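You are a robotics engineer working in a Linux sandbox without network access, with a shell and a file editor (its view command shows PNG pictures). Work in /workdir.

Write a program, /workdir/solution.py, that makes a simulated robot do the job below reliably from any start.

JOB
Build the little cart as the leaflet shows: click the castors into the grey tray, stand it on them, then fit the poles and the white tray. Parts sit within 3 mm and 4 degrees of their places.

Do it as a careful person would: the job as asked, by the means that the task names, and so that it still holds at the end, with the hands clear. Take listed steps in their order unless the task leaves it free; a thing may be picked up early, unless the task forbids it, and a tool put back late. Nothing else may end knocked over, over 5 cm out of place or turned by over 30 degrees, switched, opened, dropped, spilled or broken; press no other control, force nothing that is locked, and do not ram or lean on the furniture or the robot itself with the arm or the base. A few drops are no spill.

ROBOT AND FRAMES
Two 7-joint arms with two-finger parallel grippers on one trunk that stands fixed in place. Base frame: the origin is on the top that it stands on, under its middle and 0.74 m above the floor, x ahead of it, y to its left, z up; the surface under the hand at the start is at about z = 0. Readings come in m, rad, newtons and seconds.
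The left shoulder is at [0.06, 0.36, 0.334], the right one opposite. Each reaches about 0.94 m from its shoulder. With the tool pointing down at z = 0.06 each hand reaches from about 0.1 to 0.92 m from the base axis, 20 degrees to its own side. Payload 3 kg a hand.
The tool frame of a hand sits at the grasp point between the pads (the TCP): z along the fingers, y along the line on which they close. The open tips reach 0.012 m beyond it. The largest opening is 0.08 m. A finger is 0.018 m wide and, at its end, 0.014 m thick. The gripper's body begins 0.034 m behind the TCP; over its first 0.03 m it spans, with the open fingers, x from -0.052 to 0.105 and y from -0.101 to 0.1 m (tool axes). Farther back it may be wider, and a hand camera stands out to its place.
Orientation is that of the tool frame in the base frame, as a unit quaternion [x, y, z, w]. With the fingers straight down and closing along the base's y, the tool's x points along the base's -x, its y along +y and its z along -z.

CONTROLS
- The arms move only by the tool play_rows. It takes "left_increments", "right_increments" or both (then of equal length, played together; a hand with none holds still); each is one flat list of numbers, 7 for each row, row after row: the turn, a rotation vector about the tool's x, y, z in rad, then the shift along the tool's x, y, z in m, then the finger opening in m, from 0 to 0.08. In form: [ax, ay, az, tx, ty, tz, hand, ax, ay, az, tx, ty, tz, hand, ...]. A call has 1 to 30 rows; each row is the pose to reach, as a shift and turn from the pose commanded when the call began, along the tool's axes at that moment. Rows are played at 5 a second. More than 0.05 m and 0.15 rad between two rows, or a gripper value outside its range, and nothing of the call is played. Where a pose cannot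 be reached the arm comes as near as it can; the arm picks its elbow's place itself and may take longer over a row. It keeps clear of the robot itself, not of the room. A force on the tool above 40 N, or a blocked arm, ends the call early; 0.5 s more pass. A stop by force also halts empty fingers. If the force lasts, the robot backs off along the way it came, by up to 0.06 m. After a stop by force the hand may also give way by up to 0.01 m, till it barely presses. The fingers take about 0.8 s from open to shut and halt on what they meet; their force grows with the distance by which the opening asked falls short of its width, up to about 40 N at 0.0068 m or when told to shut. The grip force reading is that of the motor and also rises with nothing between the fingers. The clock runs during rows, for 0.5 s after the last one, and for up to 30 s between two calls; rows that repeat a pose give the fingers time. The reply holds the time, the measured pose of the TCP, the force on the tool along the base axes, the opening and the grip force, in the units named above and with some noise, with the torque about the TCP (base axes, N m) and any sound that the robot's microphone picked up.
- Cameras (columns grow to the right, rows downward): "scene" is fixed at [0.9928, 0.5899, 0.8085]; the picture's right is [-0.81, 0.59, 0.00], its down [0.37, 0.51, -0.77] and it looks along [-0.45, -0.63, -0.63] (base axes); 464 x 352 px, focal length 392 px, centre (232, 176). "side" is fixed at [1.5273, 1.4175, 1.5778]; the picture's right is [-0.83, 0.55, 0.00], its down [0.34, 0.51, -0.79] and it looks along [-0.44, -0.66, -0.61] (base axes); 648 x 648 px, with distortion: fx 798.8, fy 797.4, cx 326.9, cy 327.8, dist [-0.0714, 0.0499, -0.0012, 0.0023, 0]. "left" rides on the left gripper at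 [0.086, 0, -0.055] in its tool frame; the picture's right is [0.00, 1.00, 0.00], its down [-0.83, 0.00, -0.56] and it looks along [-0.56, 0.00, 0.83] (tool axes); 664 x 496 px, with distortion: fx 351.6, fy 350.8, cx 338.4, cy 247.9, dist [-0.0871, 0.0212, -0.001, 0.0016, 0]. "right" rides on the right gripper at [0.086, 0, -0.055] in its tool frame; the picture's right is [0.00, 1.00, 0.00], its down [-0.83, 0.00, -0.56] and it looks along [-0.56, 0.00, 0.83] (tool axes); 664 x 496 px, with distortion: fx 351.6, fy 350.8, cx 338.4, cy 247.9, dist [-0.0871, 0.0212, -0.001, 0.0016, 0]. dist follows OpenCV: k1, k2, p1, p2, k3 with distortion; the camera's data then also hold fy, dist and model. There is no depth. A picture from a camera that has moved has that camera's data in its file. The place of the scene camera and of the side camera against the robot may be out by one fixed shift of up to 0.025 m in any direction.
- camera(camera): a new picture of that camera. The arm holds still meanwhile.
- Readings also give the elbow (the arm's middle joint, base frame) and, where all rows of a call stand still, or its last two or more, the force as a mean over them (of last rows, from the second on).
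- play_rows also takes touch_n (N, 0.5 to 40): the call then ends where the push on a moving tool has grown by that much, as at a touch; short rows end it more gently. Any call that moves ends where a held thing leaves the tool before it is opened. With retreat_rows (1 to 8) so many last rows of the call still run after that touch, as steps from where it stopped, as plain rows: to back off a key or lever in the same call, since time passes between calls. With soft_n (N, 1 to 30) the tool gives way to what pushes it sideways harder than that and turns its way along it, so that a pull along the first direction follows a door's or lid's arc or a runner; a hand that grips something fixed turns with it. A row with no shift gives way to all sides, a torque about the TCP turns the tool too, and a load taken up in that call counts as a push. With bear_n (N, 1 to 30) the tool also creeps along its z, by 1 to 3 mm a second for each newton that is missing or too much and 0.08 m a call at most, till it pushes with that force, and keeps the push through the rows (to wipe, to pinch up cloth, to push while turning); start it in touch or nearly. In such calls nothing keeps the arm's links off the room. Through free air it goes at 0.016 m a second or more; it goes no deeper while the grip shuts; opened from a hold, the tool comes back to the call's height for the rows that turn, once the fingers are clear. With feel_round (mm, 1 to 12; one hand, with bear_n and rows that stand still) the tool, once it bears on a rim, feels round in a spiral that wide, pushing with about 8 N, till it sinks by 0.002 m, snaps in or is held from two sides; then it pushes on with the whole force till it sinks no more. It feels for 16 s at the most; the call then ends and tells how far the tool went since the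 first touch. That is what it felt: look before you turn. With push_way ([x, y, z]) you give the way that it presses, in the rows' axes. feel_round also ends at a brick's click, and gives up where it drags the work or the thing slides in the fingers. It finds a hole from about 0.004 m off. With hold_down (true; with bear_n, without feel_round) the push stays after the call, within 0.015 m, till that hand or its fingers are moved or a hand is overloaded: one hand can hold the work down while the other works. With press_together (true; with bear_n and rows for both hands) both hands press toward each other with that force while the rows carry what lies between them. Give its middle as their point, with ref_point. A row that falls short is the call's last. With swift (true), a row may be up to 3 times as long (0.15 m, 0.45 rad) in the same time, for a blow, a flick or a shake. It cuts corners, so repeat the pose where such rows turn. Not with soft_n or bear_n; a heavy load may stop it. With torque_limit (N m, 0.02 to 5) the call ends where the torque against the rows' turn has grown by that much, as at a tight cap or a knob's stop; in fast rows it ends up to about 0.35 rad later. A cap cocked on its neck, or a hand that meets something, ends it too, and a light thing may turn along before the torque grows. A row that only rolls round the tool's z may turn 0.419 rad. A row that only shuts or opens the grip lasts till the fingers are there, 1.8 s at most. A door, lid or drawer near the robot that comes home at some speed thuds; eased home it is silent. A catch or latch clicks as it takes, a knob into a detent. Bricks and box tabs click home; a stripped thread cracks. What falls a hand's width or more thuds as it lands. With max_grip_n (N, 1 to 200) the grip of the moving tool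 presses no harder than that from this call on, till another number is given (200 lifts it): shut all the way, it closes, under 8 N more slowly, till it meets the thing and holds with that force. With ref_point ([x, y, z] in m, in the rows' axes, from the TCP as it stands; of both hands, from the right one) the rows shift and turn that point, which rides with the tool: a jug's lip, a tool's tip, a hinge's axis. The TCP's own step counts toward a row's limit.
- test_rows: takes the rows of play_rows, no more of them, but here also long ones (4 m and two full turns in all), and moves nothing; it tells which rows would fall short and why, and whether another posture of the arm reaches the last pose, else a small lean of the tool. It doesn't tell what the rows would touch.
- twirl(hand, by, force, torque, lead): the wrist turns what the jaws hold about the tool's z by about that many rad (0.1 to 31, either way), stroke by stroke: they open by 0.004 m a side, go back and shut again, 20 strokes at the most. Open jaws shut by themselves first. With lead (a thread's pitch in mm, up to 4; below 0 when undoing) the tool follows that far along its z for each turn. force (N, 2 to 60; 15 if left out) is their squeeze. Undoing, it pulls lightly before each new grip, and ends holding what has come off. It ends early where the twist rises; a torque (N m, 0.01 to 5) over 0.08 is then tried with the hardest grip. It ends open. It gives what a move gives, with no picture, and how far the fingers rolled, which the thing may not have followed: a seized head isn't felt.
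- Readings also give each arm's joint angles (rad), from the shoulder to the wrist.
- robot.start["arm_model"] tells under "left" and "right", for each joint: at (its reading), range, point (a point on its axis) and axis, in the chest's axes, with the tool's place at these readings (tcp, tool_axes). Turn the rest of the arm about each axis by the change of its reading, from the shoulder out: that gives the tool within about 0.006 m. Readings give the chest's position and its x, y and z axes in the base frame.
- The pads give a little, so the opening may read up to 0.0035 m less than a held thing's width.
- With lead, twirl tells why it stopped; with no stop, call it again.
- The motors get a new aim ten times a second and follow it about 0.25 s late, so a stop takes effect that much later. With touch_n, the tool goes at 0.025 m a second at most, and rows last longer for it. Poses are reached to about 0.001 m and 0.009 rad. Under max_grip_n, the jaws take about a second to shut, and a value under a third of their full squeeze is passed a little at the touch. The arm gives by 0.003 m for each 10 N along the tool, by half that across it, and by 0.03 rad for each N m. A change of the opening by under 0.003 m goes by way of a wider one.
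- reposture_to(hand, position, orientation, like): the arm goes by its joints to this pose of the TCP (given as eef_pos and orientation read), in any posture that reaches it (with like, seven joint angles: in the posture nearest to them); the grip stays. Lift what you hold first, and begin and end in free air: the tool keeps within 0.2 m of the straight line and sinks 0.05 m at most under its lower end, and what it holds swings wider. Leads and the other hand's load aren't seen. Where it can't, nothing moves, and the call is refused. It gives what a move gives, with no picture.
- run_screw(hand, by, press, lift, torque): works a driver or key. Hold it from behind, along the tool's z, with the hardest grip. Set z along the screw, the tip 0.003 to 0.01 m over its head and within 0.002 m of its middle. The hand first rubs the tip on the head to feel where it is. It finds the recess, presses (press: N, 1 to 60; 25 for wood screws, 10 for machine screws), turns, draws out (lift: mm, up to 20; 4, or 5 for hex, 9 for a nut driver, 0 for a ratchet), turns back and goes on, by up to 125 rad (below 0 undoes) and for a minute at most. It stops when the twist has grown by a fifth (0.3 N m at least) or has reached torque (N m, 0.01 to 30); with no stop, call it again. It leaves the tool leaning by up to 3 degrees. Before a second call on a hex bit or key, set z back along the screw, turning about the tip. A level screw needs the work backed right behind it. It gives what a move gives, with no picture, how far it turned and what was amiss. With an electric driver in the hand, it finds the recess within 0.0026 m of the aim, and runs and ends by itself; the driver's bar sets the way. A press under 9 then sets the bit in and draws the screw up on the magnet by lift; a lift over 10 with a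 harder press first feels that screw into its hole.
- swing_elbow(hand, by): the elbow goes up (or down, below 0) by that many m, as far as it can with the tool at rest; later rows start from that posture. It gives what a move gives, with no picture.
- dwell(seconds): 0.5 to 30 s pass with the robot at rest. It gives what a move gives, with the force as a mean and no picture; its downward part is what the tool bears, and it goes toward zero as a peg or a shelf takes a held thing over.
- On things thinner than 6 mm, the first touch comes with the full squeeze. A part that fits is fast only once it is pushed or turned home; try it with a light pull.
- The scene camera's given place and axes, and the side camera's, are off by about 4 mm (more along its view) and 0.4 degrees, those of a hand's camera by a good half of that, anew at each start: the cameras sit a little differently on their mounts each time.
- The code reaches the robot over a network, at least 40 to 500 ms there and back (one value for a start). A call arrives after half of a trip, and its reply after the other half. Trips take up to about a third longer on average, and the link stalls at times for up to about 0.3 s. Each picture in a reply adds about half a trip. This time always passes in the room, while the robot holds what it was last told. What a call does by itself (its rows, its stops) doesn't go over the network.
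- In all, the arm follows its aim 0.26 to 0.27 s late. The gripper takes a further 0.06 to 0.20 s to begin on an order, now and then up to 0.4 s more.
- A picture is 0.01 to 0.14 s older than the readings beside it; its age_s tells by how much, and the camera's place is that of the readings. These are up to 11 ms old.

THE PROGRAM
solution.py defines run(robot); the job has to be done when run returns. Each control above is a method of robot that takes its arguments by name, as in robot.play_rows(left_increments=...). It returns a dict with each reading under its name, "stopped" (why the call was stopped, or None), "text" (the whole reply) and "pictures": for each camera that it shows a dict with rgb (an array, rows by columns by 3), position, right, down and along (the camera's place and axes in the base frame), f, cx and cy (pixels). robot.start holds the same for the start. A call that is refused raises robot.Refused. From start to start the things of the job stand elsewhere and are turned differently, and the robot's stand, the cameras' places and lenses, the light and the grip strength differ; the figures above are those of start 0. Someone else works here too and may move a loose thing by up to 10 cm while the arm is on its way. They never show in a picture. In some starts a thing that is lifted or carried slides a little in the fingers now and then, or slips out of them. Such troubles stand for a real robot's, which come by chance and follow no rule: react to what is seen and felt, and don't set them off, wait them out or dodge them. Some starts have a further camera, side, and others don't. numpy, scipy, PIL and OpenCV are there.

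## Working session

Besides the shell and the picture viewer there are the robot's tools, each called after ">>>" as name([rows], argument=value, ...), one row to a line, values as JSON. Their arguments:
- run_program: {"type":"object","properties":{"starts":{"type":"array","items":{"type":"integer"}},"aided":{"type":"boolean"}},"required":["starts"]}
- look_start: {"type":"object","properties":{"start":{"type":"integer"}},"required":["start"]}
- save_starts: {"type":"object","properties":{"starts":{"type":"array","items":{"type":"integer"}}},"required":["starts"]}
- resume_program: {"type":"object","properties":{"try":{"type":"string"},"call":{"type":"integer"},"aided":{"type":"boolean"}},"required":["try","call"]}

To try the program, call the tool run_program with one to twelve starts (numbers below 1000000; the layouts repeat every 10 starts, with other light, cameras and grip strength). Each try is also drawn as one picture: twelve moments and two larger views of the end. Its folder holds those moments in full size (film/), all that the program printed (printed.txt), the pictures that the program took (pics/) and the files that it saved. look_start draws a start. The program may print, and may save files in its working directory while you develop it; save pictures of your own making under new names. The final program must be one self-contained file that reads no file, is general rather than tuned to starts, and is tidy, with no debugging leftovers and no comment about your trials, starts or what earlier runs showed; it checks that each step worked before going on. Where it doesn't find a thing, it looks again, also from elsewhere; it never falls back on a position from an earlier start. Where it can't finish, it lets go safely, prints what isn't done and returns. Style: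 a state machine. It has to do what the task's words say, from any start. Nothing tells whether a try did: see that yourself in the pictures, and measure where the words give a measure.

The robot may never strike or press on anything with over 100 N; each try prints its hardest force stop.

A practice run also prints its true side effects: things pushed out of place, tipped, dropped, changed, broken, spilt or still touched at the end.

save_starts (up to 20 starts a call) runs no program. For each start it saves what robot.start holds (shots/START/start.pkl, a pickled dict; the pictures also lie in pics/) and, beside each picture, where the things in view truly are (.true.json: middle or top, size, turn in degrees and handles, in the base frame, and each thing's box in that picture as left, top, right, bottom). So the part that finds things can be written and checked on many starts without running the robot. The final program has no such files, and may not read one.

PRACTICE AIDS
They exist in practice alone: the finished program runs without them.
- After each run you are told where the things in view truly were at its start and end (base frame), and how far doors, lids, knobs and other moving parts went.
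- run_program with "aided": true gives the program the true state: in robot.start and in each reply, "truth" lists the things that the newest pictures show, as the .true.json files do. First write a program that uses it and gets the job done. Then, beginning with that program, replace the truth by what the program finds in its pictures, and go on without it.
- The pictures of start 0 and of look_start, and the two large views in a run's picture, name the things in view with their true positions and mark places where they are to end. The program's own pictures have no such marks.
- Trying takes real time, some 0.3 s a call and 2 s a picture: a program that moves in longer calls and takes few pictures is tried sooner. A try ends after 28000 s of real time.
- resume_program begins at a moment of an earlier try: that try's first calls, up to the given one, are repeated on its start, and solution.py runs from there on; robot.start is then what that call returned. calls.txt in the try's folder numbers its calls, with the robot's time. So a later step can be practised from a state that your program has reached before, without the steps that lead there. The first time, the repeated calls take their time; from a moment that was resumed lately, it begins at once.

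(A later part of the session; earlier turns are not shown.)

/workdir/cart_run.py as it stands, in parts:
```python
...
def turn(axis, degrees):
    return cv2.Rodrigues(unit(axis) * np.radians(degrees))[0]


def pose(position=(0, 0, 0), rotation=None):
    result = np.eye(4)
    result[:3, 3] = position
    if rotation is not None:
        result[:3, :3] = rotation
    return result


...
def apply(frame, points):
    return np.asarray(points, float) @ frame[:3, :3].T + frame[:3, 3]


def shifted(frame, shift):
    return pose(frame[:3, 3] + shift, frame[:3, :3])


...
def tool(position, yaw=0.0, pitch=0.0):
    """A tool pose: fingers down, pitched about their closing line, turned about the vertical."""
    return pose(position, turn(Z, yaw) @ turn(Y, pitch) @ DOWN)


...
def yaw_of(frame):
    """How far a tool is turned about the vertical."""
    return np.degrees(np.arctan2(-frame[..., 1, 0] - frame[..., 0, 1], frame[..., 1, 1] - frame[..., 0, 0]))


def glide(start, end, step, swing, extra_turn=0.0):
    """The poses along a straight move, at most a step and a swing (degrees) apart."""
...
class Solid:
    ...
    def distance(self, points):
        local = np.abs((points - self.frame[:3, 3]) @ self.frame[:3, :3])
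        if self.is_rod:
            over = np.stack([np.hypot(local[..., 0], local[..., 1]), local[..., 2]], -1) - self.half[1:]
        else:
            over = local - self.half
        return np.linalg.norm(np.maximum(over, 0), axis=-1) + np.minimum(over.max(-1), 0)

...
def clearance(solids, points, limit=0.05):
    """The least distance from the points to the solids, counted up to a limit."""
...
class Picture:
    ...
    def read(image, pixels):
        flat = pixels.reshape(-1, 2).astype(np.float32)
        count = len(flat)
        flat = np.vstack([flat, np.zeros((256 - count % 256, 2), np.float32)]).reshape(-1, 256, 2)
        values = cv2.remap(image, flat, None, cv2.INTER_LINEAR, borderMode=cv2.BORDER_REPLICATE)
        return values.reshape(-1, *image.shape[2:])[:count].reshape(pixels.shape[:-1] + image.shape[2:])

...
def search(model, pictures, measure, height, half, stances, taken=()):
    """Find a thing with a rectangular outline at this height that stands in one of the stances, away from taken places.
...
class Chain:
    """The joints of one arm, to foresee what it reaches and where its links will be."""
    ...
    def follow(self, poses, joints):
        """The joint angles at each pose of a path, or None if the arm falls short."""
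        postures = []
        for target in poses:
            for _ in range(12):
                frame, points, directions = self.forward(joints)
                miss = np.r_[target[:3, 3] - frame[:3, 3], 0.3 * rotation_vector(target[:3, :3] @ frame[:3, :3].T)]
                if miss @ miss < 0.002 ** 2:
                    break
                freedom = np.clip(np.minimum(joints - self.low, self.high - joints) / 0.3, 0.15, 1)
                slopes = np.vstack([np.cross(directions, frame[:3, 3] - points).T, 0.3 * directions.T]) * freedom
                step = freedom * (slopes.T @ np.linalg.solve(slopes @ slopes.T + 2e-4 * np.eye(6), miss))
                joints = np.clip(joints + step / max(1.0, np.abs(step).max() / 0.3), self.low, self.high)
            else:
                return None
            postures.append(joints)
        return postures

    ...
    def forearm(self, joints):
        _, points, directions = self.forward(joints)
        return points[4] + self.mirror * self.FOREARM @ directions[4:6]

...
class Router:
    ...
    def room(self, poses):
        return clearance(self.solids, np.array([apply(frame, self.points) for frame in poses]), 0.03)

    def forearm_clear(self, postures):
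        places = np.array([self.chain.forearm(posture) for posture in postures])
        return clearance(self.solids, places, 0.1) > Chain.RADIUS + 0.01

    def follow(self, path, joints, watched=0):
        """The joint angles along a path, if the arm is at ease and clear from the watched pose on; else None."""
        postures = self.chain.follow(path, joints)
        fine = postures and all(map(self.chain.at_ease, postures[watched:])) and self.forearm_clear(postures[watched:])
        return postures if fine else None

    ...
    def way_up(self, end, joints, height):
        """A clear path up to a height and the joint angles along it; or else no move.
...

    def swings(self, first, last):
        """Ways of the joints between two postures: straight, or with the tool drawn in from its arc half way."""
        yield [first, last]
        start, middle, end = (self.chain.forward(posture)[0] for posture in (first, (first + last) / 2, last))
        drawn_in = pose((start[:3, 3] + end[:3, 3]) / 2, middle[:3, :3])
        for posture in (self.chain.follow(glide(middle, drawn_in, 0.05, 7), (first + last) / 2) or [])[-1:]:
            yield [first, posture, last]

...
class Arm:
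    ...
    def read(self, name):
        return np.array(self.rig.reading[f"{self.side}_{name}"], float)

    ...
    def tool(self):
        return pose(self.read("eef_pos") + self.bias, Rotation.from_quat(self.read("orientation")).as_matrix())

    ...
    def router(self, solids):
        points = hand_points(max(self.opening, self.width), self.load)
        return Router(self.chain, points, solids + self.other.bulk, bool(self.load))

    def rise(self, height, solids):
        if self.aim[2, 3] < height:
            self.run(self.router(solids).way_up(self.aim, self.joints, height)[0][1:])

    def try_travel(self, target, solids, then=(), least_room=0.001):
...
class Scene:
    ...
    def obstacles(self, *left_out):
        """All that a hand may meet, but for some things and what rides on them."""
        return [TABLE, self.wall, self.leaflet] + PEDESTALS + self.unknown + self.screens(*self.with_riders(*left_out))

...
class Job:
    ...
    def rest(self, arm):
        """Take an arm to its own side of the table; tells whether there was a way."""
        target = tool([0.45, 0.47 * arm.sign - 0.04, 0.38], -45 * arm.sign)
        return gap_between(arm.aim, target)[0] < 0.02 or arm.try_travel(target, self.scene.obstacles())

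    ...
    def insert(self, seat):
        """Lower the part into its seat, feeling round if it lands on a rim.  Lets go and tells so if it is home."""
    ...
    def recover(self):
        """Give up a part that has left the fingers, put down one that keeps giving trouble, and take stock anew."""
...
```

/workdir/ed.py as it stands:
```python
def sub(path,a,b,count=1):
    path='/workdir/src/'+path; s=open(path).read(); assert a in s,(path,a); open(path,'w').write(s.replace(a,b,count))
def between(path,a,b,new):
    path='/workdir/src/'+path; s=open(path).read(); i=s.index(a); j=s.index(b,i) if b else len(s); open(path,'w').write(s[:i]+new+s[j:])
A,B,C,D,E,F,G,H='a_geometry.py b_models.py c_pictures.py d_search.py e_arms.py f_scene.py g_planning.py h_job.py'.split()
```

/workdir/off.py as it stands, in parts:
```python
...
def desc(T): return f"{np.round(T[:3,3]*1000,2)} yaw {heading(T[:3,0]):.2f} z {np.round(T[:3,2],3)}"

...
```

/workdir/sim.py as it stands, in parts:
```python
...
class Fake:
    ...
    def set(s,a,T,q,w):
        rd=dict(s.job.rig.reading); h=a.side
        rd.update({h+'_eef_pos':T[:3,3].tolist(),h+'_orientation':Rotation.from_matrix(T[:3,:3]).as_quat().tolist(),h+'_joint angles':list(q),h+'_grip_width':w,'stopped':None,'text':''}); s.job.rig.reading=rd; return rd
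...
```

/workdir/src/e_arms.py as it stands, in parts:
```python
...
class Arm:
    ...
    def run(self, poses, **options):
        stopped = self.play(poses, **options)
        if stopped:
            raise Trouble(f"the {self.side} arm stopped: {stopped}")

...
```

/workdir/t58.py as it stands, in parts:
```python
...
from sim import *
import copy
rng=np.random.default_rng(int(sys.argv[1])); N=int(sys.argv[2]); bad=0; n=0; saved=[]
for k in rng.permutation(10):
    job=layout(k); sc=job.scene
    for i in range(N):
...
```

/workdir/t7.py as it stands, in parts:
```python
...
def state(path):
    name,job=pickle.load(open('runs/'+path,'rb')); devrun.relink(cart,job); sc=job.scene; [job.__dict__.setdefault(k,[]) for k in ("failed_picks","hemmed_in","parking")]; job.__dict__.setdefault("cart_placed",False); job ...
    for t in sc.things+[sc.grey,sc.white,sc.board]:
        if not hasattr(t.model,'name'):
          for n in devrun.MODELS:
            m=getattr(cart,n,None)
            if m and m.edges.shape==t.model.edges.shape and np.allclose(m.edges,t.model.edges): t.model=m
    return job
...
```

```bash
cd /workdir; sed -n '/== fetch_castor/,$p' runs/037_start41/trace.txt | cut -c1-260 | head -120
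```

```text
== fetch_castor call 31 pic 14 t 69 real 61 cpu 8
plan right castor [ 0.6134 -0.4444  0.0513] tilts 1 0 (0.056, 0.036, 0.0, False) [ 0.4109 -0.2169  0.0692]
    fit castor pic14 [0.81] moved 1.5 1.1 -> [ 614.39 -443.92   52.4 ] yaw -0.08 z [ 0.0058 -0.001  -1.    ]
    fit castor pic14 [0.81] moved 0.1 0.2 -> [ 614.39 -443.95   52.45] yaw -0.13 z [ 0.0093 -0.0027 -1.    ]
    fit castor pic15 [0.91] moved 1.0 1.1 -> [ 615.07 -443.45   51.93] yaw -0.16 z [-0.0098 -0.0003 -1.    ]
    fit castor pic15 [0.81] moved 0.8 0.6 -> [ 614.55 -443.69   52.45] yaw -0.48 z [-0.0156 -0.008  -0.9998]
== place call 40 pic 16 t 95 real 78 cpu 9
    hold 1 0.91 [-1.4 -0.2  0.1] 2.6
    fit grey tray pic16 [0.84] moved 1.7 0.2 -> [500.42 -93.84   0.12] yaw 89.82 z [-0.0033 -0.0006 -1.    ]
  miss [ 0.5 -0.1 16.2]
  [45] play_ r 104.2 {'touch_n': 10.0} stopped in row 10 (right hand): the force on the tool changed by as mu [0.4101, -0.2159, 0.0635] F [-0.5, -0.2, 1.7] [-0.02, -0.02, -0.03] g 0.0356 ['heard: snap']
  high 0.3 True [-0.5 -0.2  1.7]
== fetch_castor call 47 pic 17 t 107 real 90 cpu 9
plan right castor [ 0.5332 -0.4442  0.0517] tilts 11 10 (0.056, 0.036, 0.3, False) [ 0.5683 -0.217   0.0685]
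    fit castor pic17 [0.83] moved 1.2 0.9 -> [ 534.08 -443.78   52.32] yaw -0.04 z [ 0.0005 -0.0003 -1.    ]
    fit castor pic17 [0.82] moved 0.9 0.4 -> [ 534.48 -443.8    53.1 ] yaw -0.14 z [ 0.0074 -0.0005 -1.    ]
    fit castor pic18 [0.86] moved 0.8 0.5 -> [ 533.91 -443.73   52.5 ] yaw -0.06 z [ 0.0122 -0.008  -0.9999]
    fit castor pic18 [0.82] moved 0.5 0.4 -> [ 534.34 -443.73   52.77] yaw -0.12 z [ 0.0182 -0.0038 -0.9998]
== place call 56 pic 19 t 128 real 107 cpu 9
    hold 1 0.93 [-1.4  0.1  0.4] 1.5
    fit grey tray pic19 [0.78] moved 1.3 0.2 -> [499.82 -93.68   1.27] yaw 89.64 z [-0.0033 -0.0007 -1.    ]
  miss [-0.5 -0.  16.6]
  [61] play_ r 136.8 {'touch_n': 10.0} stopped in row 10 (right hand): the force on the tool changed by as mu [0.5688, -0.2178, 0.0709] F [0.3, -0.9, 0.0] [-0.02, 0.0, -0.05] g 0.0355 ['heard: snap']
  high 0.1 True [ 0.3 -0.9  0. ]
== fetch_castor call 63 pic 20 t 140 real 119 cpu 10
stray [ 0.6972 -0.1956  0.0205] [ 0.7074 -0.1951  0.0196] [0.1075 0.9724 0.2073] 0.6874671102325509
stray [ 0.3246 -0.5208  0.0205] [ 0.3269 -0.5228  0.0205] [-0.992   0.1148  0.0519] 0.7555614847108552
plan right castor [ 0.3269 -0.5228  0.0205] tilts 3 5 (0.056, 0.036, 0.3, False) [ 0.58   -0.55    0.0225]
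    fit castor pic24 [0.67, 0.67] moved 0.7 1.7 -> [ 327.51 -522.56   20.49] yaw 174.60 z [-0.99    0.1213  0.0725]
    fit castor pic24 [0.67, 0.68] moved 0.2 0.4 -> [ 327.54 -522.5    20.28] yaw 171.75 z [-0.9899  0.1191  0.077 ]
    fit castor pic25 [0.65, 0.66] moved 0.4 1.3 -> [ 327.9  -522.39   20.15] yaw 175.80 z [-0.9905  0.1258  0.0562]
    fit castor pic25 [0.67, 0.67] moved 0.6 0.3 -> [ 327.66 -522.53   20.72] yaw 174.50 z [-0.9906  0.1224  0.0602]
== place call 93 pic 26 t 206 real 177 cpu 28
== lay_down call 101 pic 26 t 216 real 189 cpu 28
  [102] play_ r 219.4 {'touch_n': 3} stopped in row 11 (right hand): the force on the tool changed by as mu [0.5802, -0.5503, 0.0219] F [-0.2, 0.0, 0.0] [-0.04, 0.0, 0.01] g 0.0354 
  laid [ 0.5802 -0.5504  0.0202] [-0.9961  0.0026  0.0882]
== survey call 104 pic 26 t 222 real 193 cpu 28
    fit board pic29 [0.97] moved 0.6 0.1 -> [ 508.42 -404.05    0.23] yaw -0.16 z [0.0019 0.0003 1.    ]
    fit grey tray pic29 [0.92] moved 1.8 0.1 -> [498.67 -94.83   0.54] yaw 89.77 z [-0.0035 -0.0006 -1.    ]
    fit white tray pic29 [0.86] moved 0.4 0.0 -> [495.12 302.63  40.8 ] yaw -44.44 z [ 0.0019 -0.0003  1.    ]
    things boa@-[ 508. -404.    0.] gre@-[499. -95.   1.] whi@-[495. 303.  41.] cas@gr cas@gr pol@bo pol@bo pol@bo pol@bo str@-[ 575. -551.   20.] str@-[ 697. -196.   20.]
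== fetch_castor call 114 pic 30 t 244 real 212 cpu 30
stray [ 0.697  -0.196   0.0205] [ 0.7083 -0.195   0.0181] [0.0886 0.9717 0.2189] 0.73035288382746
stray [ 0.5749 -0.5509  0.0205] [ 0.5793 -0.5509  0.0193] [-0.9971  0.0025  0.0765] 0.7166502720452179
plan right castor [ 0.5793 -0.5509  0.0193] tilts 34 60 (0.056, 0.036, 2.3, False) [0.5674 0.0279 0.0687]
    fit castor pic34 [0.82] moved 2.0 1.0 -> [ 579.01 -551.05   21.27] yaw -178.88 z [-0.9982  0.0096  0.06  ]
    fit castor pic34 [0.81] moved 0.5 0.2 -> [ 579.38 -551.03   21.64] yaw -179.59 z [-0.9983  0.0095  0.0569]
    fit castor pic35 [0.93] moved 0.3 0.1 -> [ 579.08 -550.96   21.65] yaw 179.67 z [-0.9983  0.0099  0.0581]
    fit castor pic35 [0.86] moved 0.3 0.1 -> [ 579.38 -550.97   21.71] yaw 179.33 z [-0.9982  0.0103  0.0596]
fetch_castor: the castor has slipped out of the fingers
== recover call 144 pic 36 t 296 real 252 cpu 41
== set_down call 144 pic 36 t 296 real 252 cpu 41
  [145] play_ r 296.6  stopped in row 1 (right hand): the held thing left the tool; the comma [0.581, -0.5507, 0.0673] F [-0.3, -0.9, -0.8] [-0.01, -0.03, -0.01] g 0.0 ['heard: thud, thud']
set_down: the right arm stopped: stopped in row 1 (right hand): the held thing left the tool; the commanded pose is now the measured one
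== recover call 145 pic 36 t 297 real 253 cpu 41
== survey call 146 pic 36 t 299 real 254 cpu 41
    fit board pic39 [0.91] moved 0.5 0.0 -> [ 508.6  -404.23    0.69] yaw -0.18 z [0.0018 0.0006 1.    ]
    fit grey tray pic39 [0.92] moved 0.4 0.1 -> [498.79 -95.02   0.26] yaw 89.71 z [-0.0037 -0.0008 -1.    ]
    fit white tray pic39 [0.89] moved 0.5 0.0 -> [495.56 302.46  40.6 ] yaw -44.44 z [ 0.0025 -0.0004  1.    ]
    things boa@-[ 509. -404.    1.] gre@-[499. -95.   0.] whi@-[496. 302.  41.] cas@gr cas@gr pol@bo pol@bo pol@bo pol@bo str@-[ 693. -193.   20.]
== fetch_castor call 157 pic 40 t 323 real 270 cpu 42
stray [ 0.693  -0.1931  0.0205] [ 0.7086 -0.1952  0.0186] [0.0909 0.9724 0.215 ] 0.7117238555995622
plan right castor [ 0.7086 -0.1952  0.0186] tilts 32 70 (0.044, 0.036, 3.0, False) [0.5677 0.0277 0.0684]
    fit castor pic42 [0.88] moved 2.0 1.8 -> [ 708.06 -194.52   20.45] yaw 82.42 z [0.1072 0.9748 0.1959]
    fit castor pic42 [0.89] moved 0.3 0.4 -> [ 708.01 -194.75   20.67] yaw 82.83 z [0.1073 0.9762 0.1884]
    fit castor pic43 [0.76] moved 0.6 0.7 -> [ 708.5  -194.61   20.96] yaw 84.99 z [0.1037 0.9747 0.1978]
    fit castor pic43 [0.72] moved 0.7 1.7 -> [ 708.32 -195.28   21.19] yaw 79.12 z [0.1243 0.9737 0.191 ]
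== place call 179 pic 44 t 360 real 299 cpu 48
    hold 1 0.74 [-1.1  0.4  1.3] 4.0
    hold 4 0.74 [-1.1  0.4  1.3] 4.0
    hold 36 0.73 [-1.1  0.4  1.4] 3.9
    fit grey tray pic46 [0.89] moved 0.8 0.1 -> [499.52 -94.86   0.44] yaw 89.78 z [-0.0036 -0.0009 -1.    ]
  miss [ 0.4 -0.4 17.3]
  [188] play_ r 385.5 {'touch_n': 10.0} stopped in row 11 (right hand): the force on the tool changed by as mu [0.5618, 0.0287, 0.0733] F [0.1, 0.1, 0.0] [-0.01, -0.3, 0.04] g 0.0354 ['heard: snap']
  high 0.7 True [0.1 0.1 0. ]
== fetch_castor call 190 pic 47 t 388 real 333 cpu 53
fetch_castor: no further castor is found
== recover call 190 pic 47 t 388 real 333 cpu 53
== survey call 191 pic 47 t 390 real 334 cpu 53
    fit board pic50 [0.96] moved 0.3 0.1 -> [ 508.4  -404.05    0.54] yaw -0.14 z [0.0025 0.0011 1.    ]
    fit grey tray pic50 [0.9] moved 2.1 0.6 -> [497.53 -95.5    0.42] yaw 90.34 z [-0.0037 -0.0009 -1.    ]
    fit white tray pic50 [0.89] moved 0.4 0.0 -> [495.2  302.59  40.42] yaw -44.43 z [ 0.0028 -0.0005  1.    ]
    things boa@-[ 508. -404.    1.] gre@-[498. -95.   0.] whi@-[495. 303.  40.] cas@gr cas@gr cas@gr pol@bo pol@bo pol@bo pol@bo
== fetch_castor call 205 pic 51 t 417 real 355 cpu 55
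fetch_castor: no further castor is found
== recover call 205 pic 51 t 417 real 355 cpu 55
== survey call 205 pic 51 t 417 real 355 cpu 55
    fit board pic54 [0.89] moved 0.5 0.0 -> [ 508.15 -404.36    0.91] yaw -0.14 z [0.0024 0.0015 1.    ]
    fit grey tray pic54 [0.94] moved 0.5 0.1 -> [497.74 -95.57  -0.03] yaw 90.25 z [-0.0036 -0.0008 -1.    ]
    fit white tray pic54 [0.9] moved 0.5 0.0 -> [495.65 302.54  40.22] yaw -44.44 z [ 0.0031 -0.0008  1.    ]
    things boa@-[ 508. -404.    1.] gre@-[498. -96.  -0.] whi@-[496. 303.  40.] cas@gr cas@gr cas@gr pol@bo pol@bo pol@bo pol@bo
== fetch_castor call 215 pic 55 t 438 real 371 cpu 57
fetch_castor: no further castor is found
== recover call 215 pic 55 t 438 real 371 cpu 57
== survey call 215 pic 55 t 438 real 371 cpu 57
    fit board pic56 [0.97] moved 0.8 0.0 -> [ 508.08 -403.58    1.2 ] yaw -0.16 z [0.0026 0.0016 1.    ]
    fit grey tray pic56 [0.9] moved 1.2 0.0 -> [497.93 -95.71   1.13] yaw 90.22 z [-0.0039 -0.0004 -1.    ]
    fit white tray pic56 [0.94] moved 0.7 0.0 -> [495.26 302.35  40.73] yaw -44.43 z [ 0.0033 -0.0008  1.    ]
    things boa@-[ 508. -404.    1.] gre@-[498. -96.   1.] whi@-[495. 302.  41.] cas@gr cas@gr cas@gr pol@bo pol@bo pol@bo pol@bo
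== fetch_castor call 221 pic 57 t 452 real 381 cpu 57
fetch_castor: no further castor is found
== recover call 221 pic 57 t 452 real 381 cpu 57
== survey call 221 pic 57 t 452 real 381 cpu 57
    fit board pic60 [0.96] moved 0.8 0.0 -> [ 508.51 -404.05    0.66] yaw -0.15 z [0.0028 0.0023 1.    ]
    fit grey tray pic60 [0.9] moved 0.6 0.1 -> [497.57 -95.52   0.7 ] yaw 90.32 z [-0.004  -0.0003 -1.    ]
    fit white tray pic60 [0.92] moved 0.3 0.0 -> [495.46 302.5   40.75] yaw -44.40 z [ 0.0037 -0.0006  1.    ]
    things boa@-[ 509. -404.    1.] gre@-[498. -96.   1.] whi@-[495. 303.  41.] cas@gr cas@gr cas@gr pol@bo pol@bo pol@bo pol@bo
== fetch_castor call 231 pic 61 t 473 real 396 cpu 59
fetch_castor: no further castor is found
== recover call 231 pic 61 t 473 real 396 cpu 59
== survey call 231 pic 61 t 473 real 396 cpu 59
    fit board pic64 [0.96] moved 0.2 0.0 -> [ 508.5  -404.15    0.51] yaw -0.14 z [0.0032 0.0027 1.    ]
    fit grey tray pic64 [0.91] moved 0.2 0.1 -> [497.78 -95.46   0.64] yaw 90.26 z [-0.0041 -0.0001 -1.    ]
    fit white tray pic64 [0.89] moved 0.3 0.0 -> [495.42 302.49  40.46] yaw -44.40 z [ 0.0039 -0.0003  1.    ]
    things boa@-[ 508. -404.    1.] gre@-[498. -95.   1.] whi@-[495. 302.  40.] cas@gr cas@gr cas@gr pol@bo pol@bo pol@bo pol@bo
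== fetch_castor call 241 pic 65 t 494 real 411 cpu 61
fetch_castor: no further castor is found
== recover call 241 pic 65 t 494 real 411 cpu 61
== survey call 241 pic 65 t 494 real 411 cpu 61
    fit board pic68 [0.9] moved 0.6 0.1 -> [ 508.15 -404.44    0.9 ] yaw -0.19 z [0.0031 0.003  1.    ]
```

```bash
cd /workdir; grep -n 'plan\|stray\|laid\|==' runs/037_start51/trace.txt | cut -c1-220 | head -40; grep -n 'plan\|stray\|laid' runs/031_start31/trace.txt | cut -c1-220
```

```text
1:== survey call 0 pic 0 t 0 real 0 cpu 1
6:== calibrate_cameras call 9 pic 4 t 16 real 16 cpu 5
13:== fetch_castor call 31 pic 14 t 68 real 58 cpu 8
14:plan right castor [ 0.6149 -0.4431  0.0525] tilts 0 0 (0.056, 0.036, 0.3, False) [ 0.4113 -0.2148  0.0688]
19:== place call 40 pic 16 t 94 real 76 cpu 9
25:== fetch_castor call 47 pic 17 t 106 real 87 cpu 9
26:plan right castor [ 0.5339 -0.4428  0.0524] tilts 10 10 (0.056, 0.036, 0.3, False) [ 0.5679 -0.2164  0.0694]
31:== place call 56 pic 19 t 128 real 104 cpu 10
37:== fetch_castor call 63 pic 20 t 139 real 118 cpu 10
38:stray [ 0.6997 -0.1909  0.0205] [ 0.7071 -0.1942  0.0192] [0.1094 0.9719 0.2083] 0.6849313871538392
39:stray [ 0.3247 -0.5206  0.0205] [ 0.3271 -0.5216  0.0221] [-0.9906  0.1174  0.0697] 0.6711299846310556
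40:plan right castor [ 0.3271 -0.5216  0.0221] tilts 4 5 (0.056, 0.036, 0.3, False) [ 0.28   -0.55    0.0225]
45:== place call 93 pic 26 t 199 real 170 cpu 26
46:== lay_down call 94 pic 26 t 205 real 175 cpu 27
48:  laid [ 0.2815 -0.5487  0.021 ] [-0.0073 -0.9961  0.088 ]
49:== survey call 97 pic 26 t 211 real 181 cpu 27
51:== recover call 97 pic 26 t 211 real 181 cpu 27
52:== survey call 97 pic 26 t 211 real 181 cpu 27
54:== recover call 97 pic 26 t 211 real 182 cpu 28
55:== survey call 97 pic 26 t 211 real 182 cpu 28
57:== recover call 97 pic 26 t 211 real 183 cpu 29
58:== survey call 97 pic 26 t 211 real 183 cpu 29
60:== recover call 97 pic 26 t 211 real 184 cpu 30
61:== survey call 97 pic 26 t 211 real 184 cpu 30
63:== recover call 97 pic 26 t 211 real 185 cpu 31
64:== survey call 97 pic 26 t 211 real 185 cpu 31
66:== recover call 97 pic 26 t 211 real 186 cpu 31
67:== survey call 97 pic 26 t 211 real 186 cpu 32
69:== recover call 97 pic 26 t 211 real 186 cpu 32
70:== survey call 97 pic 26 t 211 real 186 cpu 32
72:== recover call 97 pic 26 t 211 real 187 cpu 33
73:== survey call 97 pic 26 t 211 real 187 cpu 33
75:== finish call 97 pic 26 t 211 real 188 cpu 34
14:plan right castor [ 0.6156 -0.4431  0.0515] tilts 0 0 0.0 [ 0.4119 -0.2162  0.069 ]
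26:plan right castor [ 0.5352 -0.4434  0.0514] tilts 10 10 0.3 [ 0.569  -0.2159  0.069 ]
38:stray [ 0.697  -0.192   0.0205] [ 0.7082 -0.1946  0.019 ] [0.1057 0.9713 0.2132] 0.7155738135412114
39:stray [ 0.3264 -0.5204  0.0205] [ 0.328  -0.5223  0.021 ] [-0.9928  0.1068  0.0533] 0.7741348162594031
40:plan right castor [ 0.328  -0.5223  0.021 ] tilts 3 5 0.3 [ 0.28   -0.55    0.0225]
49:  laid [ 0.3396 -0.55    0.0202] [-0.7036  0.7059  0.0817]
56:stray [ 0.697  -0.192   0.0205] [ 0.7094 -0.1947  0.0189] [0.0822 0.9725 0.2177] 0.7089411536834256
57:stray [ 0.3367 -0.5503  0.0205] [ 0.3392 -0.5508  0.0205] [-0.7075  0.702   0.0816] 0.6622935978250711
58:plan right castor [ 0.3392 -0.5508  0.0205] tilts 25 70 2.3 [0.5697 0.0295 0.0695]
71:stray [ 0.6993 -0.1904  0.0205] [ 0.7093 -0.1949  0.0187] [0.0814 0.9726 0.2176] 0.7070523865947909
72:stray [ 0.41   -0.598   0.0205] [ 0.4081 -0.5945  0.0189] [ 0.6439 -0.7651  0.0062] 0.7419527794412275
73:plan right castor [ 0.7093 -0.1949  0.0187] tilts 33 70 3.0 [0.5696 0.0297 0.0694]
93:stray [ 0.4105 -0.5985  0.0205] [ 0.4083 -0.5932  0.0187] [ 0.6143 -0.7889 -0.0179] 0.7418412317318935
94:plan right castor [ 0.4083 -0.5932  0.0187] tilts 19 70 4.0 [0.4123 0.0285 0.0693]
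108:plan right castor [ 0.63   -0.452   0.0522] tilts 0 0 0.0 [0.4123 0.0285 0.0693]
125:plan left grey tray [ 0.5019 -0.0931  0.0006] tilts 0 90 0 [ 0.52 -0.04  0.14]
140:  laid [ 0.4799 -0.0697  0.0906] [-0.0023 -0.0006  1.    ]
147:plan right pole [ 0.4649 -0.3633  0.1   ] tilts 0 0 0.0 [ 0.4009 -0.1924  0.1555]
158:plan right pole [ 0.4654 -0.4436  0.0999] tilts 0 0 0.0 [0.4024 0.0532 0.1557]
169:plan right pole [ 0.3953 -0.3635  0.1   ] tilts 0 0 0.0 [ 0.5579 -0.1938  0.1561]
180:plan right pole [ 0.3954 -0.4436  0.1   ] tilts 0 0 0.0 [0.5578 0.052  0.1562]
191:plan left white tray [0.4965 0.3029 0.0405] tilts 0 0 0.0 [ 0.4802 -0.0702  0.2672]
205:plan left white tray [0.4644 0.2478 0.0407] tilts 0 0 0.0 [ 0.4787 -0.07    0.2665]
```

```bash
cd /workdir; cat slips.py | head -30; cat > t67.py <<'E'
from sim import *
job=state('037_start51/state97.pkl'); arm=job.right; sc=job.scene
print(desc(arm.aim),yaw_of(arm.aim),arm.joints,arm.chain.low,arm.chain.high,arm.opening,arm.width)
r=arm.router(sc.obstacles())
names=['TABLE','wall','leaflet','ped1','ped2']
for dz in np.arange(0,0.36,0.03):
    T=shifted(arm.aim,dz*Z); P=apply(T,r.points)
    d=[s.distance(P).min() for s in r.solids]; k=np.argmin(d)
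    Q=arm.chain.follow(glide(arm.aim,T,0.02,7),arm.joints)
    fa=None
    if Q:
        F=arm.chain.forearm(Q[-1]); dd=[s.distance(F).min() for s in r.solids]; fa=(round(min(dd),3),np.argmin(dd))
    print(round(dz,2),round(d[k],3),k,Q and np.round(Q[-1],2),fa)
E
python t67.py
```

```text
import re,sys,glob
for f in sorted(sum((glob.glob(f'runs/{p}*/trace.txt') for p in sys.argv[1:]),[])):
    kind=None; n=0; out=[]; last=None
    for l in open(f):
        if l.startswith('plan'): kind=l.split()[2][:3]; n+=1
        m=re.match(r'    hold (\d+) ([\d.]+) \[(.*?)\] ([\d.]+)',l)
        if m: last=m; continue
        if last:
            v=[float(x) for x in last.group(3).split()]
            if max(map(abs,v))>3.5: out.append(f'{n}{kind}:slid{v}/{last.group(4)}')
            last=None
        if 'DROPPED' in l: out.append('(hook)')
        if re.match(r'^[a-z_]+: .*(slipped|left the tool)',l): out.append(f'{n}{kind}:DROP@'+l.split(':')[0]+''.join(re.findall(r'row (\d+)',l)))
    print(f.split('/')[1],n,'picks',' '.join(out))
[ 280.22 -549.66   66.81] yaw -90.20 z [ 0.001 -0.087 -0.996] 89.80189446148957 [-0.728  0.051 -0.192  2.995 -0.92   0.047 -1.569] [-2.8023 -1.6679 -2.8023  0.1647 -2.8023 -0.516  -3.5877] [2.8023 1.6679 2.8023 2.9769 2.8023 3.0641 2.0169] 0.056 0.0554
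0.0 -0.036 5 None None
0.03 -0.006 5 None None
0.06 0.024 5 None None
0.09 0.041 1 None None
0.12 0.041 1 None None
0.15 0.041 1 None None
0.18 0.041 1 None None
0.21 0.041 1 None None
0.24 0.041 1 None None
0.27 0.041 1 None None
0.3 0.041 1 None None
0.33 0.041 1 None None
```

```bash
cd /workdir; sed -n 136,147p runs/037_start41/calls.txt; python slips.py 02 03 | cut -c1-260; ls runs/037_start41/film runs/037_start41/*.pkl | head -40
```

```text
136 283.8 s reposture_to
137 284.6 s reposture_to
138 284.7 s camera
139 287.7 s play_rows
140 287.8 s camera
141 289.7 s play_rows
142 292.1 s play_rows
143 293.8 s play_rows
144 295.6 s play_rows
145 296.6 s play_rows
146 298.9 s play_rows
147 305.6 s play_rows
021_start1 3 picks 
021_start2 5 picks 
021_start3 4 picks 
021_start4 4 picks 1cas:DROP@place20
021_start5 3 picks 3cas:DROP@place16
021_start6 4 picks 
022_start2 9 picks 
022_start3 4 picks 
023_start2 0 picks 
025_start2 11 picks (hook) (hook) (hook) (hook) (hook)
025_start7 19 picks (hook) (hook) 15pol:slid[-3.8, 0.5, 1.4]/0.5 (hook) (hook) (hook)
026_start2 10 picks 
026_start3 17 picks 
027_start0 14 picks 7gre:DROP@fetch_grey_tray 13whi:DROP@fetch_white_tray
027_start3 13 picks 
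027_start4 12 picks 2cas:DROP@place1 3cas:DROP@place
027_start5 4 picks 3cas:DROP@place25 4cas:slid[4.5, 0.8, -0.7]/5.5
028_start3 4 picks 
028_start5 3 picks 
028_start6 3 picks 
028_start7 11 picks 
029_start11 10 picks 4cas:DROP@fetch_castor 5cas:DROP@place5 8cas:slid[-20.2, -0.1, 17.0]/1.1 8cas:DROP@place30 9cas:slid[-16.4, -0.4, 12.5]/6.9
029_start13 42 picks 3cas:DROP@fetch_castor6 36gre:DROP@hand_over9
029_start15 12 picks 
029_start16 11 picks 
029_start8 7 picks 7gre:DROP@hand_over
029_start9 9 picks 7cas:DROP@place17 9gre:slid[4.1, -0.7, 22.4]/2.6
030_start21 16 picks 1cas:DROP@place11 6cas:slid[-11.4, 0.1, 10.9]/29.3 (hook) 10gre:slid[12.5, 0.0, 18.4]/17.1 10gre:DROP@place
030_start27 12 picks 6gre:slid[13.2, 0.3, 18.9]/17.4 6gre:DROP@place (hook) (hook)
031_start31 14 picks 4cas:DROP@place11
031_start32 11 picks 6pol:slid[-1.2, 0.2, 14.6]/0.3 7pol:DROP@place20 11whi:slid[-0.7, -0.7, 8.7]/1.5
031_start33 13 picks 
031_start34 11 picks 5gre:DROP@hand_over21
031_start38 12 picks 6gre:DROP@fetch_grey_tray 7gre:slid[-4.1, -0.0, -3.0]/0.4 10pol:slid[-1.6, 0.1, 19.6]/0.1 11pol:slid[2.0, -0.1, 22.1]/1.9
031_start40 12 picks 
032_start12 5 picks 3cas:DROP@place 4cas:DROP@fetch_castor
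032_start14 9 picks 6pol:DROP@place (hook)
032_start22 12 picks 8pol:slid[-3.7, 0.0, 0.8]/0.3 (hook) 12whi:slid[-0.8, 0.3, 6.2]/1.0
032_start24 4 picks 1cas:DROP@place10
033_start12 9 picks (hook)
033_start14 13 picks 5gre:slid[5.3, 0.4, 4.5]/1.4 5gre:DROP@place13 7pol:slid[-1.4, 0.3, 21.4]/0.3 8pol:DROP@place (hook)
033_start22 11 picks 8pol:slid[-4.1, 0.4, 1.1]/0.5 (hook)
033_start24 14 picks 5gre:DROP@hand_over (hook) 12whi:DROP@fetch_white_tray6 (hook)
034_start13 9 picks (hook) (hook) (hook)
034_start16 8 picks (hook) (hook)
034_start2 5 picks (hook) (hook)
034_start4 5 picks (hook)
035_start13 8 picks (hook) (hook)
035_start2 4 picks (hook)
035_start5 10 picks 2cas:DROP@fetch_castor (hook) (hook)
035_start9 9 picks (hook) 4cas:DROP@place (hook) 8cas:slid[-16.1, 0.0, 16.3]/1.5
037_start41 5 picks 4cas:DROP@fetch_castor 4cas:DROP@set_down1
037_start51 3 picks 
runs/037_start41/state0.pkl
runs/037_start41/state101.pkl
runs/037_start41/state104.pkl
runs/037_start41/state114.pkl
runs/037_start41/state144.pkl
runs/037_start41/state145.pkl
runs/037_start41/state146.pkl
runs/037_start41/state157.pkl
runs/037_start41/state179.pkl
runs/037_start41/state190.pkl
runs/037_start41/state191.pkl
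runs/037_start41/state205.pkl
runs/037_start41/state215.pkl
runs/037_start41/state221.pkl
runs/037_start41/state231.pkl
runs/037_start41/state241.pkl
runs/037_start41/state251.pkl
runs/037_start41/state257.pkl
runs/037_start41/state267.pkl
runs/037_start41/state31.pkl
runs/037_start41/state40.pkl
runs/037_start41/state47.pkl
runs/037_start41/state56.pkl
runs/037_start41/state63.pkl
runs/037_start41/state9.pkl
runs/037_start41/state93.pkl

runs/037_start41/film:
00_0s.png
01_33s.png
02_62s.png
03_89s.png
04_114s.png
05_151s.png
06_192s.png
07_241s.png
08_299s.png
09_372s.png
10_463s.png
11_555s.png
```

```bash
cd /workdir; cat > t68.py <<'E'
import re,glob,numpy as np
for f in sorted(glob.glob('runs/0[23]*/trace.txt')):
    L=open(f).read().split('\n'); kind=None; prev=''
    for i,l in enumerate(L):
        if l.startswith('plan'): kind=l.split()[2]; plan=l
        if '    things' in l: prev=l
        hook='DROPPED' in l
        if kind=='castor' and (hook or re.match(r'^(place|fetch_castor): .*(slipped|left the tool)',l)):
            src=l if hook else L[i-1]
            m=re.search(r'\[ ?(-?\d\.\d+),? +(-?\d\.\d+),? +(-?\d\.\d+) *\]',src)
            nxt=next((x for x in L[i:] if '    things' in x),'')
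            g=lambda x: re.findall(r'(?:str|unk)@-\[(.*?)\]',x)
            print(f.split('/')[1],'HOOK' if hook else 'slip',m and m.groups(),re.findall(r'tilts \d+ \d+',plan),re.findall("heard[^']*",src),'->',[' '.join(s.split()) for s in g(nxt)],'| before',[' '.join(s.split()[:2]) for s in g(prev)])
E
python t68.py | cut -c1-250
```

```text
021_start4 slip ('0.3884', '0.0275', '0.1552') [] ['heard: thud'] -> [] | before []
021_start5 slip ('0.5947', '-0.1544', '0.3868') [] ['heard: thud, thud'] -> [] | before ['132. 358.', '283. -101.', '287. 71.', '692. -421.']
025_start2 HOOK ('0.6162', '-0.2837', '0.1066') [] [] -> ['574. -281. 21.'] | before []
025_start2 HOOK ('0.4985', '-0.1739', '0.1209') [] [] -> ['576. -284. 21.', '482. -164. 49.'] | before ['574. -281.']
025_start7 HOOK ('0.5334', '-0.3479', '0.1676') [] [] -> ['564. -328. 21.', '448. -551. 24.', '400. -298. 20.'] | before ['576. -330.', '448. -551.']
025_start7 HOOK ('0.534', '-0.3037', '0.2068') [] [] -> ['454. -332. 20.', '375. -305. 20.'] | before ['448. -551.', '401. -298.']
027_start4 slip ('0.6153', '-0.4427', '0.0995') ['tilts 1 0'] [] -> [] | before []
027_start4 slip ('0.6091', '-0.4421', '0.207') ['tilts 1 0'] [] -> [] | before []
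027_start5 slip ('0.525', '-0.1324', '0.2099') ['tilts 22 50'] ['heard: thud, thud'] -> ['688. -416. 21.', '312. -222. 20.'] | before ['444. -502.', '689. -418.']
029_start11 slip ('-0.996', '0.0054', '0.0888') ['tilts 45 50'] [] -> ['589. -559. 20.', '697. -195. 20.'] | before ['576. -547.', '697. -195.']
029_start11 slip ('0.6399', '-0.5514', '0.0507') ['tilts 4 5'] [] -> ['665. -549. 21.', '695. -191. 20.'] | before ['589. -559.', '697. -195.']
029_start11 slip ('0.6422', '-0.551', '0.101') ['tilts 45 50'] ['heard: thud'] -> ['696. -192. 20.'] | before ['698. -180.', '570. -186.']
029_start13 slip ('0.3343', '-0.3559', '0.0759') ['tilts 21 21'] [] -> ['328. -365. 21.', '541. -609. 20.'] | before ['328. -358.', '542. -610.']
029_start9 slip ('0.6417', '-0.1181', '0.0999') ['tilts 0 0'] [] -> ['691. -292. 21.'] | before ['438. -425.', '484. -422.']
030_start21 slip ('0.5184', '-0.2268', '0.0998') ['tilts 0 0'] [] -> ['567. -284. 21.', '326. -521. 20.', '697. -193. 20.'] | before ['326. -521.', '697. -193.']
031_start31 slip ('0.3409', '-0.5506', '0.2562') ['tilts 25 70'] ['heard: thud'] -> ['410. -598. 21.', '699. -190. 20.'] | before ['337. -550.', '697. -192.']
032_start12 slip None ['tilts 9 10'] [] -> ['355. -36. 21.'] | before []
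032_start12 slip ('0.0117', '-0.008', '-0.9999') ['tilts 10 10'] [] -> ['355. -37. 21.'] | before ['355. -36.']
032_start24 slip ('0.457', '-0.219', '0.1023') ['tilts 11 10'] [] -> ['387. -285. 21.'] | before []
034_start13 HOOK ('0.4436', '-0.214', '0.0984') ['tilts 1 0'] [] -> ['329. -358. 21.', '470. -262. 21.', '541. -609. 20.'] | before ['328. -358.', '542. -610.']
034_start13 HOOK ('0.5572', '-0.2086', '0.1045') ['tilts 16 30'] [] -> ['466. -260. 21.', '519. -255. 21.', '542. -610. 20.'] | before ['342. -550.', '470. -262.', '542. -610.']
034_start13 HOOK ('0.4694', '-0.019', '0.1017') ['tilts 0 0'] [] -> ['518. -254. 21.', '464. -259. 20.', '491. -33. 49.'] | before ['520. -256.', '467. -260.', '282. -548.']
034_start16 HOOK ('0.4148', '0.03', '0.109') ['tilts 10 10'] [] -> ['321. -9. 20.', '370. -610. 20.'] | before ['371. -611.']
034_start16 HOOK ('0.3838', '-0.597', '0.2662') ['tilts 24 25'] [] -> ['443. -626. 20.'] | before ['321. -9.', '370. -610.']
034_start2 HOOK ('0.3851', '-0.1703', '0.1081') ['tilts 0 0'] [] -> ['441. -262. 20.'] | before []
034_start2 HOOK ('0.5811', '-0.55', '0.052') ['tilts 2 25'] [] -> [] | before ['441. -262.']
034_start4 HOOK ('0.4998', '-0.0951', '0.109') ['tilts 10 10'] [] -> ['614. -60. 21.'] | before []
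035_start13 HOOK ('0.6139', '-0.4424', '0.0923') ['tilts 1 0'] [] -> ['328. -359. 21.', '543. -609. 20.'] | before ['328. -358.', '543. -610.']
035_start13 HOOK ('0.521', '-0.5497', '0.0718') ['tilts 35 35'] [] -> ['521. -547. 20.'] | before ['341. -554.', '543. -609.']
035_start2 HOOK ('0.3868', '-0.1727', '0.1073') ['tilts 1 0'] [] -> ['417. -121. 49.'] | before []
035_start5 slip None ['tilts 10 10'] [] -> ['690. -416. 21.', '443. -502. 24.'] | before ['690. -421.', '444. -502.']
035_start5 HOOK ('0.5932', '-0.1468', '0.0794') ['tilts 36 60'] [] -> ['443. -502. 24.', '519. -282. 20.'] | before ['690. -416.', '443. -502.']
035_start5 HOOK ('0.5419', '0.0204', '0.1073') ['tilts 16 30'] [] -> ['532. -16. 50.', '568. -22. 20.'] | before ['631. -246.']
035_start9 HOOK ('0.3918', '0.0495', '0.1074') ['tilts 11 10'] [] -> ['371. -593. 20.', '452. -32. 49.'] | before ['371. -594.']
035_start9 slip ('0.3406', '-0.5514', '0.2253') ['tilts 4 5'] ['heard: thud'] -> ['156. -443. 20.', '456. -41. 48.'] | before ['371. -593.', '452. -32.']
035_start9 HOOK ('0.464', '-0.116', '0.1247') ['tilts 49 40'] [] -> ['576. -281. 20.', '449. -52. 49.'] | before ['216. -551.', '457. -41.']
037_start41 slip ('-0.9982', '0.0103', '0.0596') ['tilts 34 60'] [] -> ['693. -193. 20.'] | before ['575. -551.', '697. -196.']
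```

```bash
cd /workdir; cat t58.py; cat t37.py; cat > /tmp/e.py <<'E'
import sys; sys.path.insert(0,'/workdir')
from ed import *
sub(A,'import copy\nimport itertools\n','import copy\nimport heapq\nimport itertools\n')
sub(E,'''        postures = []
        for target in poses:
            for _ in range(12):''','''        postures, low, high = [], np.minimum(self.low, joints), np.maximum(self.high, joints)
        for target in poses:
            for _ in range(12):''')
sub(E,'''                freedom = np.clip(np.minimum(joints - self.low, self.high - joints) / 0.3, 0.15, 1)''','''                freedom = np.clip(np.minimum(joints - low, high - joints) / 0.3, 0.15, 1)''')
sub(E,'''np.abs(step).max() / 0.3), self.low, self.high)''','''np.abs(step).max() / 0.3), low, high)''')
sub(E,'''    def forearm_clear(self, postures):
        places = np.array([self.chain.forearm(posture) for posture in postures])
        return clearance(self.solids, places, 0.1) > Chain.RADIUS + 0.01
''','''    def forearm_room(self, postures):
        places = np.array([self.chain.forearm(posture) for posture in postures])
        return clearance(self.solids, places, 0.1) - Chain.RADIUS

    def forearm_clear(self, postures):
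        return self.forearm_room(postures) > 0.01
''')
sub(E,'''    def swings(self, first, last):''','''    def escape(self, start, joints, height):
        """A path that works its way up to a height in small steps and turns, or as high as it gets."""
        def steps_from(frame):
            yield from (shifted(frame, 0.015 * np.array(way)) for way in itertools.product((0, -1, 1), (0, -1, 1), (1, 0)))
            if not self.loaded:
                yield glide(frame, tool(frame[:3, 3], yaw_of(frame)), 1, 7)[0]
                yield from (pose(frame[:3, 3], turn(Z, spin) @ frame[:3, :3]) for spin in (-7, 7))

        least = np.minimum((self.room([start]), self.forearm_room([joints])), 0.01) - 0.002
        queue, seen, best = [(0.0, 0, [start], joints)], set(), [start]
        while queue and len(seen) < 30000 and best[-1][2, 3] < height:
            _, _, path, before = heapq.heappop(queue)
            postures = self.chain.follow(path[-1:], before)
            if postures and ((self.room(path[-1:]), self.forearm_room(postures)) > least).all():
                best = max(best, path, key=lambda way: way[-1][2, 3])
                for frame in steps_from(path[-1]):
                    if (key := tuple((frame - start).round(3).ravel())) not in seen:
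                        seen.add(key)
                        heapq.heappush(queue, (0.006 * len(path) - frame[2, 3], len(seen), path + [frame], postures[0]))
        return best[1:]

    def swings(self, first, last):''')
sub(E,'''        if self.aim[2, 3] < height:
            self.run(self.router(solids).way_up(self.aim, self.joints, height)[0][1:])
''','''        self.run(self.router(solids).escape(self.aim, self.joints, height))
''')
E
python /tmp/e.py; cat > t67.py <<'E'
from sim import *
job=state('037_start51/state97.pkl'); arm=job.right; sc=job.scene; f=Fake(job); sc.unknown=[]
print('rest',job.rest(arm) if 0 else '')
t=time.time(); p=arm.router(sc.obstacles()).escape(arm.aim,arm.joints,0.19); print(time.time()-t,[ (np.round(T[:3,3],3).tolist(),round(yaw_of(T))) for T in p])
t=time.time(); p=arm.router(sc.obstacles()).escape(arm.aim,arm.joints,0.35); print(time.time()-t,[ (np.round(T[:3,3],3).tolist(),round(yaw_of(T))) for T in p])
print(job.rest(arm))
job=state('037_start51/state97.pkl'); arm=job.right; sc=job.scene; f=Fake(job); job.recover(); print(job.rest(arm))
E
python t67.py
```

```text
"""can an arm always get back to its side?"""
from sim import *
import copy
rng=np.random.default_rng(int(sys.argv[1])); N=int(sys.argv[2]); bad=0; n=0; saved=[]
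for k in rng.permutation(10):
    job=layout(k); sc=job.scene
    for i in range(N):
        arm=job.right if rng.random()<0.65 else job.left
        try: job.use(arm)
        except Trouble as e: print(k,'use',e); job=layout(k); sc=job.scene; continue
        for leg in range(2):
          for _ in range(60):
            T=tool([rng.uniform(0.33,0.68),rng.uniform(-0.6,0.25) if arm is job.right else rng.uniform(-0.3,0.45),rng.uniform(0.02,0.12)],rng.uniform(-180,180),0)
            T=pose(T[:3,3],turn(turn(Z,rng.uniform(0,360))@X,rng.uniform(0,65))@T[:3,:3])
            arm.opening=0.056
            if arm.try_travel(T,sc.obstacles(),least_room=0.003): break
        sc.unknown=[anything_below(0.09 if rng.random()<0.7 else 0.25)]; n+=1
        t=time.time(); a,q=arm.aim,arm.joints; rd=job.rig.reading
        if not job.rest(arm):
            bad+=1; print(k,arm.side,a[:3,3].round(2),round(tilt(a)),round(yaw_of(a)),q.round(2),sc.unknown[0].bounds[1,2],round(time.time()-t,1),flush=True); saved.append((k,arm.side,a,q,sc.unknown[0].bounds[1,2]))
            job=layout(k); sc=job.scene
        sc.unknown=[]
print(bad,'of',n); pickle.dump(saved,open(f'/tmp/stuck{sys.argv[1]}.pkl','wb'))
from sim import *
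for k in range(10):
    job=layout(k); sc=job.scene
    for c in sc.on(sc.board,'castor'):
        c.put(sc.grey.frame@sorted(sc.free_seats(sc.grey,CART_CASTOR_SEATS),key=lambda f:(sc.grey.frame@f)[:2,3].sum())[0],sc.grey)
    print('layout',k)
    for c in sc.on(None,'castor'):
        arm=job.use(job.arms_for(c.centre)[0]); show(job,arm,c)
rest 
0.035689592361450195 [([0.295, -0.565, 0.081], 90), ([0.295, -0.58, 0.096], 90), ([0.31, -0.58, 0.111], 90), ([0.31, -0.58, 0.126], 90), ([0.31, -0.58, 0.141], 90), ([0.31, -0.58, 0.156], 90), ([0.31, -0.58, 0.171], 90), ([0.31, -0.58, 0.186], 90), ([0.31, -0.58, 0.201], 90)]
0.042777299880981445 [([0.295, -0.565, 0.081], 90), ([0.295, -0.58, 0.096], 90), ([0.31, -0.58, 0.111], 90), ([0.31, -0.58, 0.126], 90), ([0.31, -0.58, 0.141], 90), ([0.31, -0.58, 0.156], 90), ([0.31, -0.58, 0.171], 90), ([0.31, -0.58, 0.186], 90), ([0.31, -0.58, 0.201], 90), ([0.31, -0.58, 0.216], 90), ([0.31, -0.58, 0.231], 90), ([0.31, -0.58, 0.246], 90), ([0.31, -0.58, 0.261], 90), ([0.31, -0.58, 0.276], 90), ([0.31, -0.58, 0.291], 90), ([0.31, -0.58, 0.306], 90), ([0.31, -0.58, 0.321], 90), ([0.31, -0.58, 0.336], 90), ([0.31, -0.58, 0.351], 90)]
True
True
```

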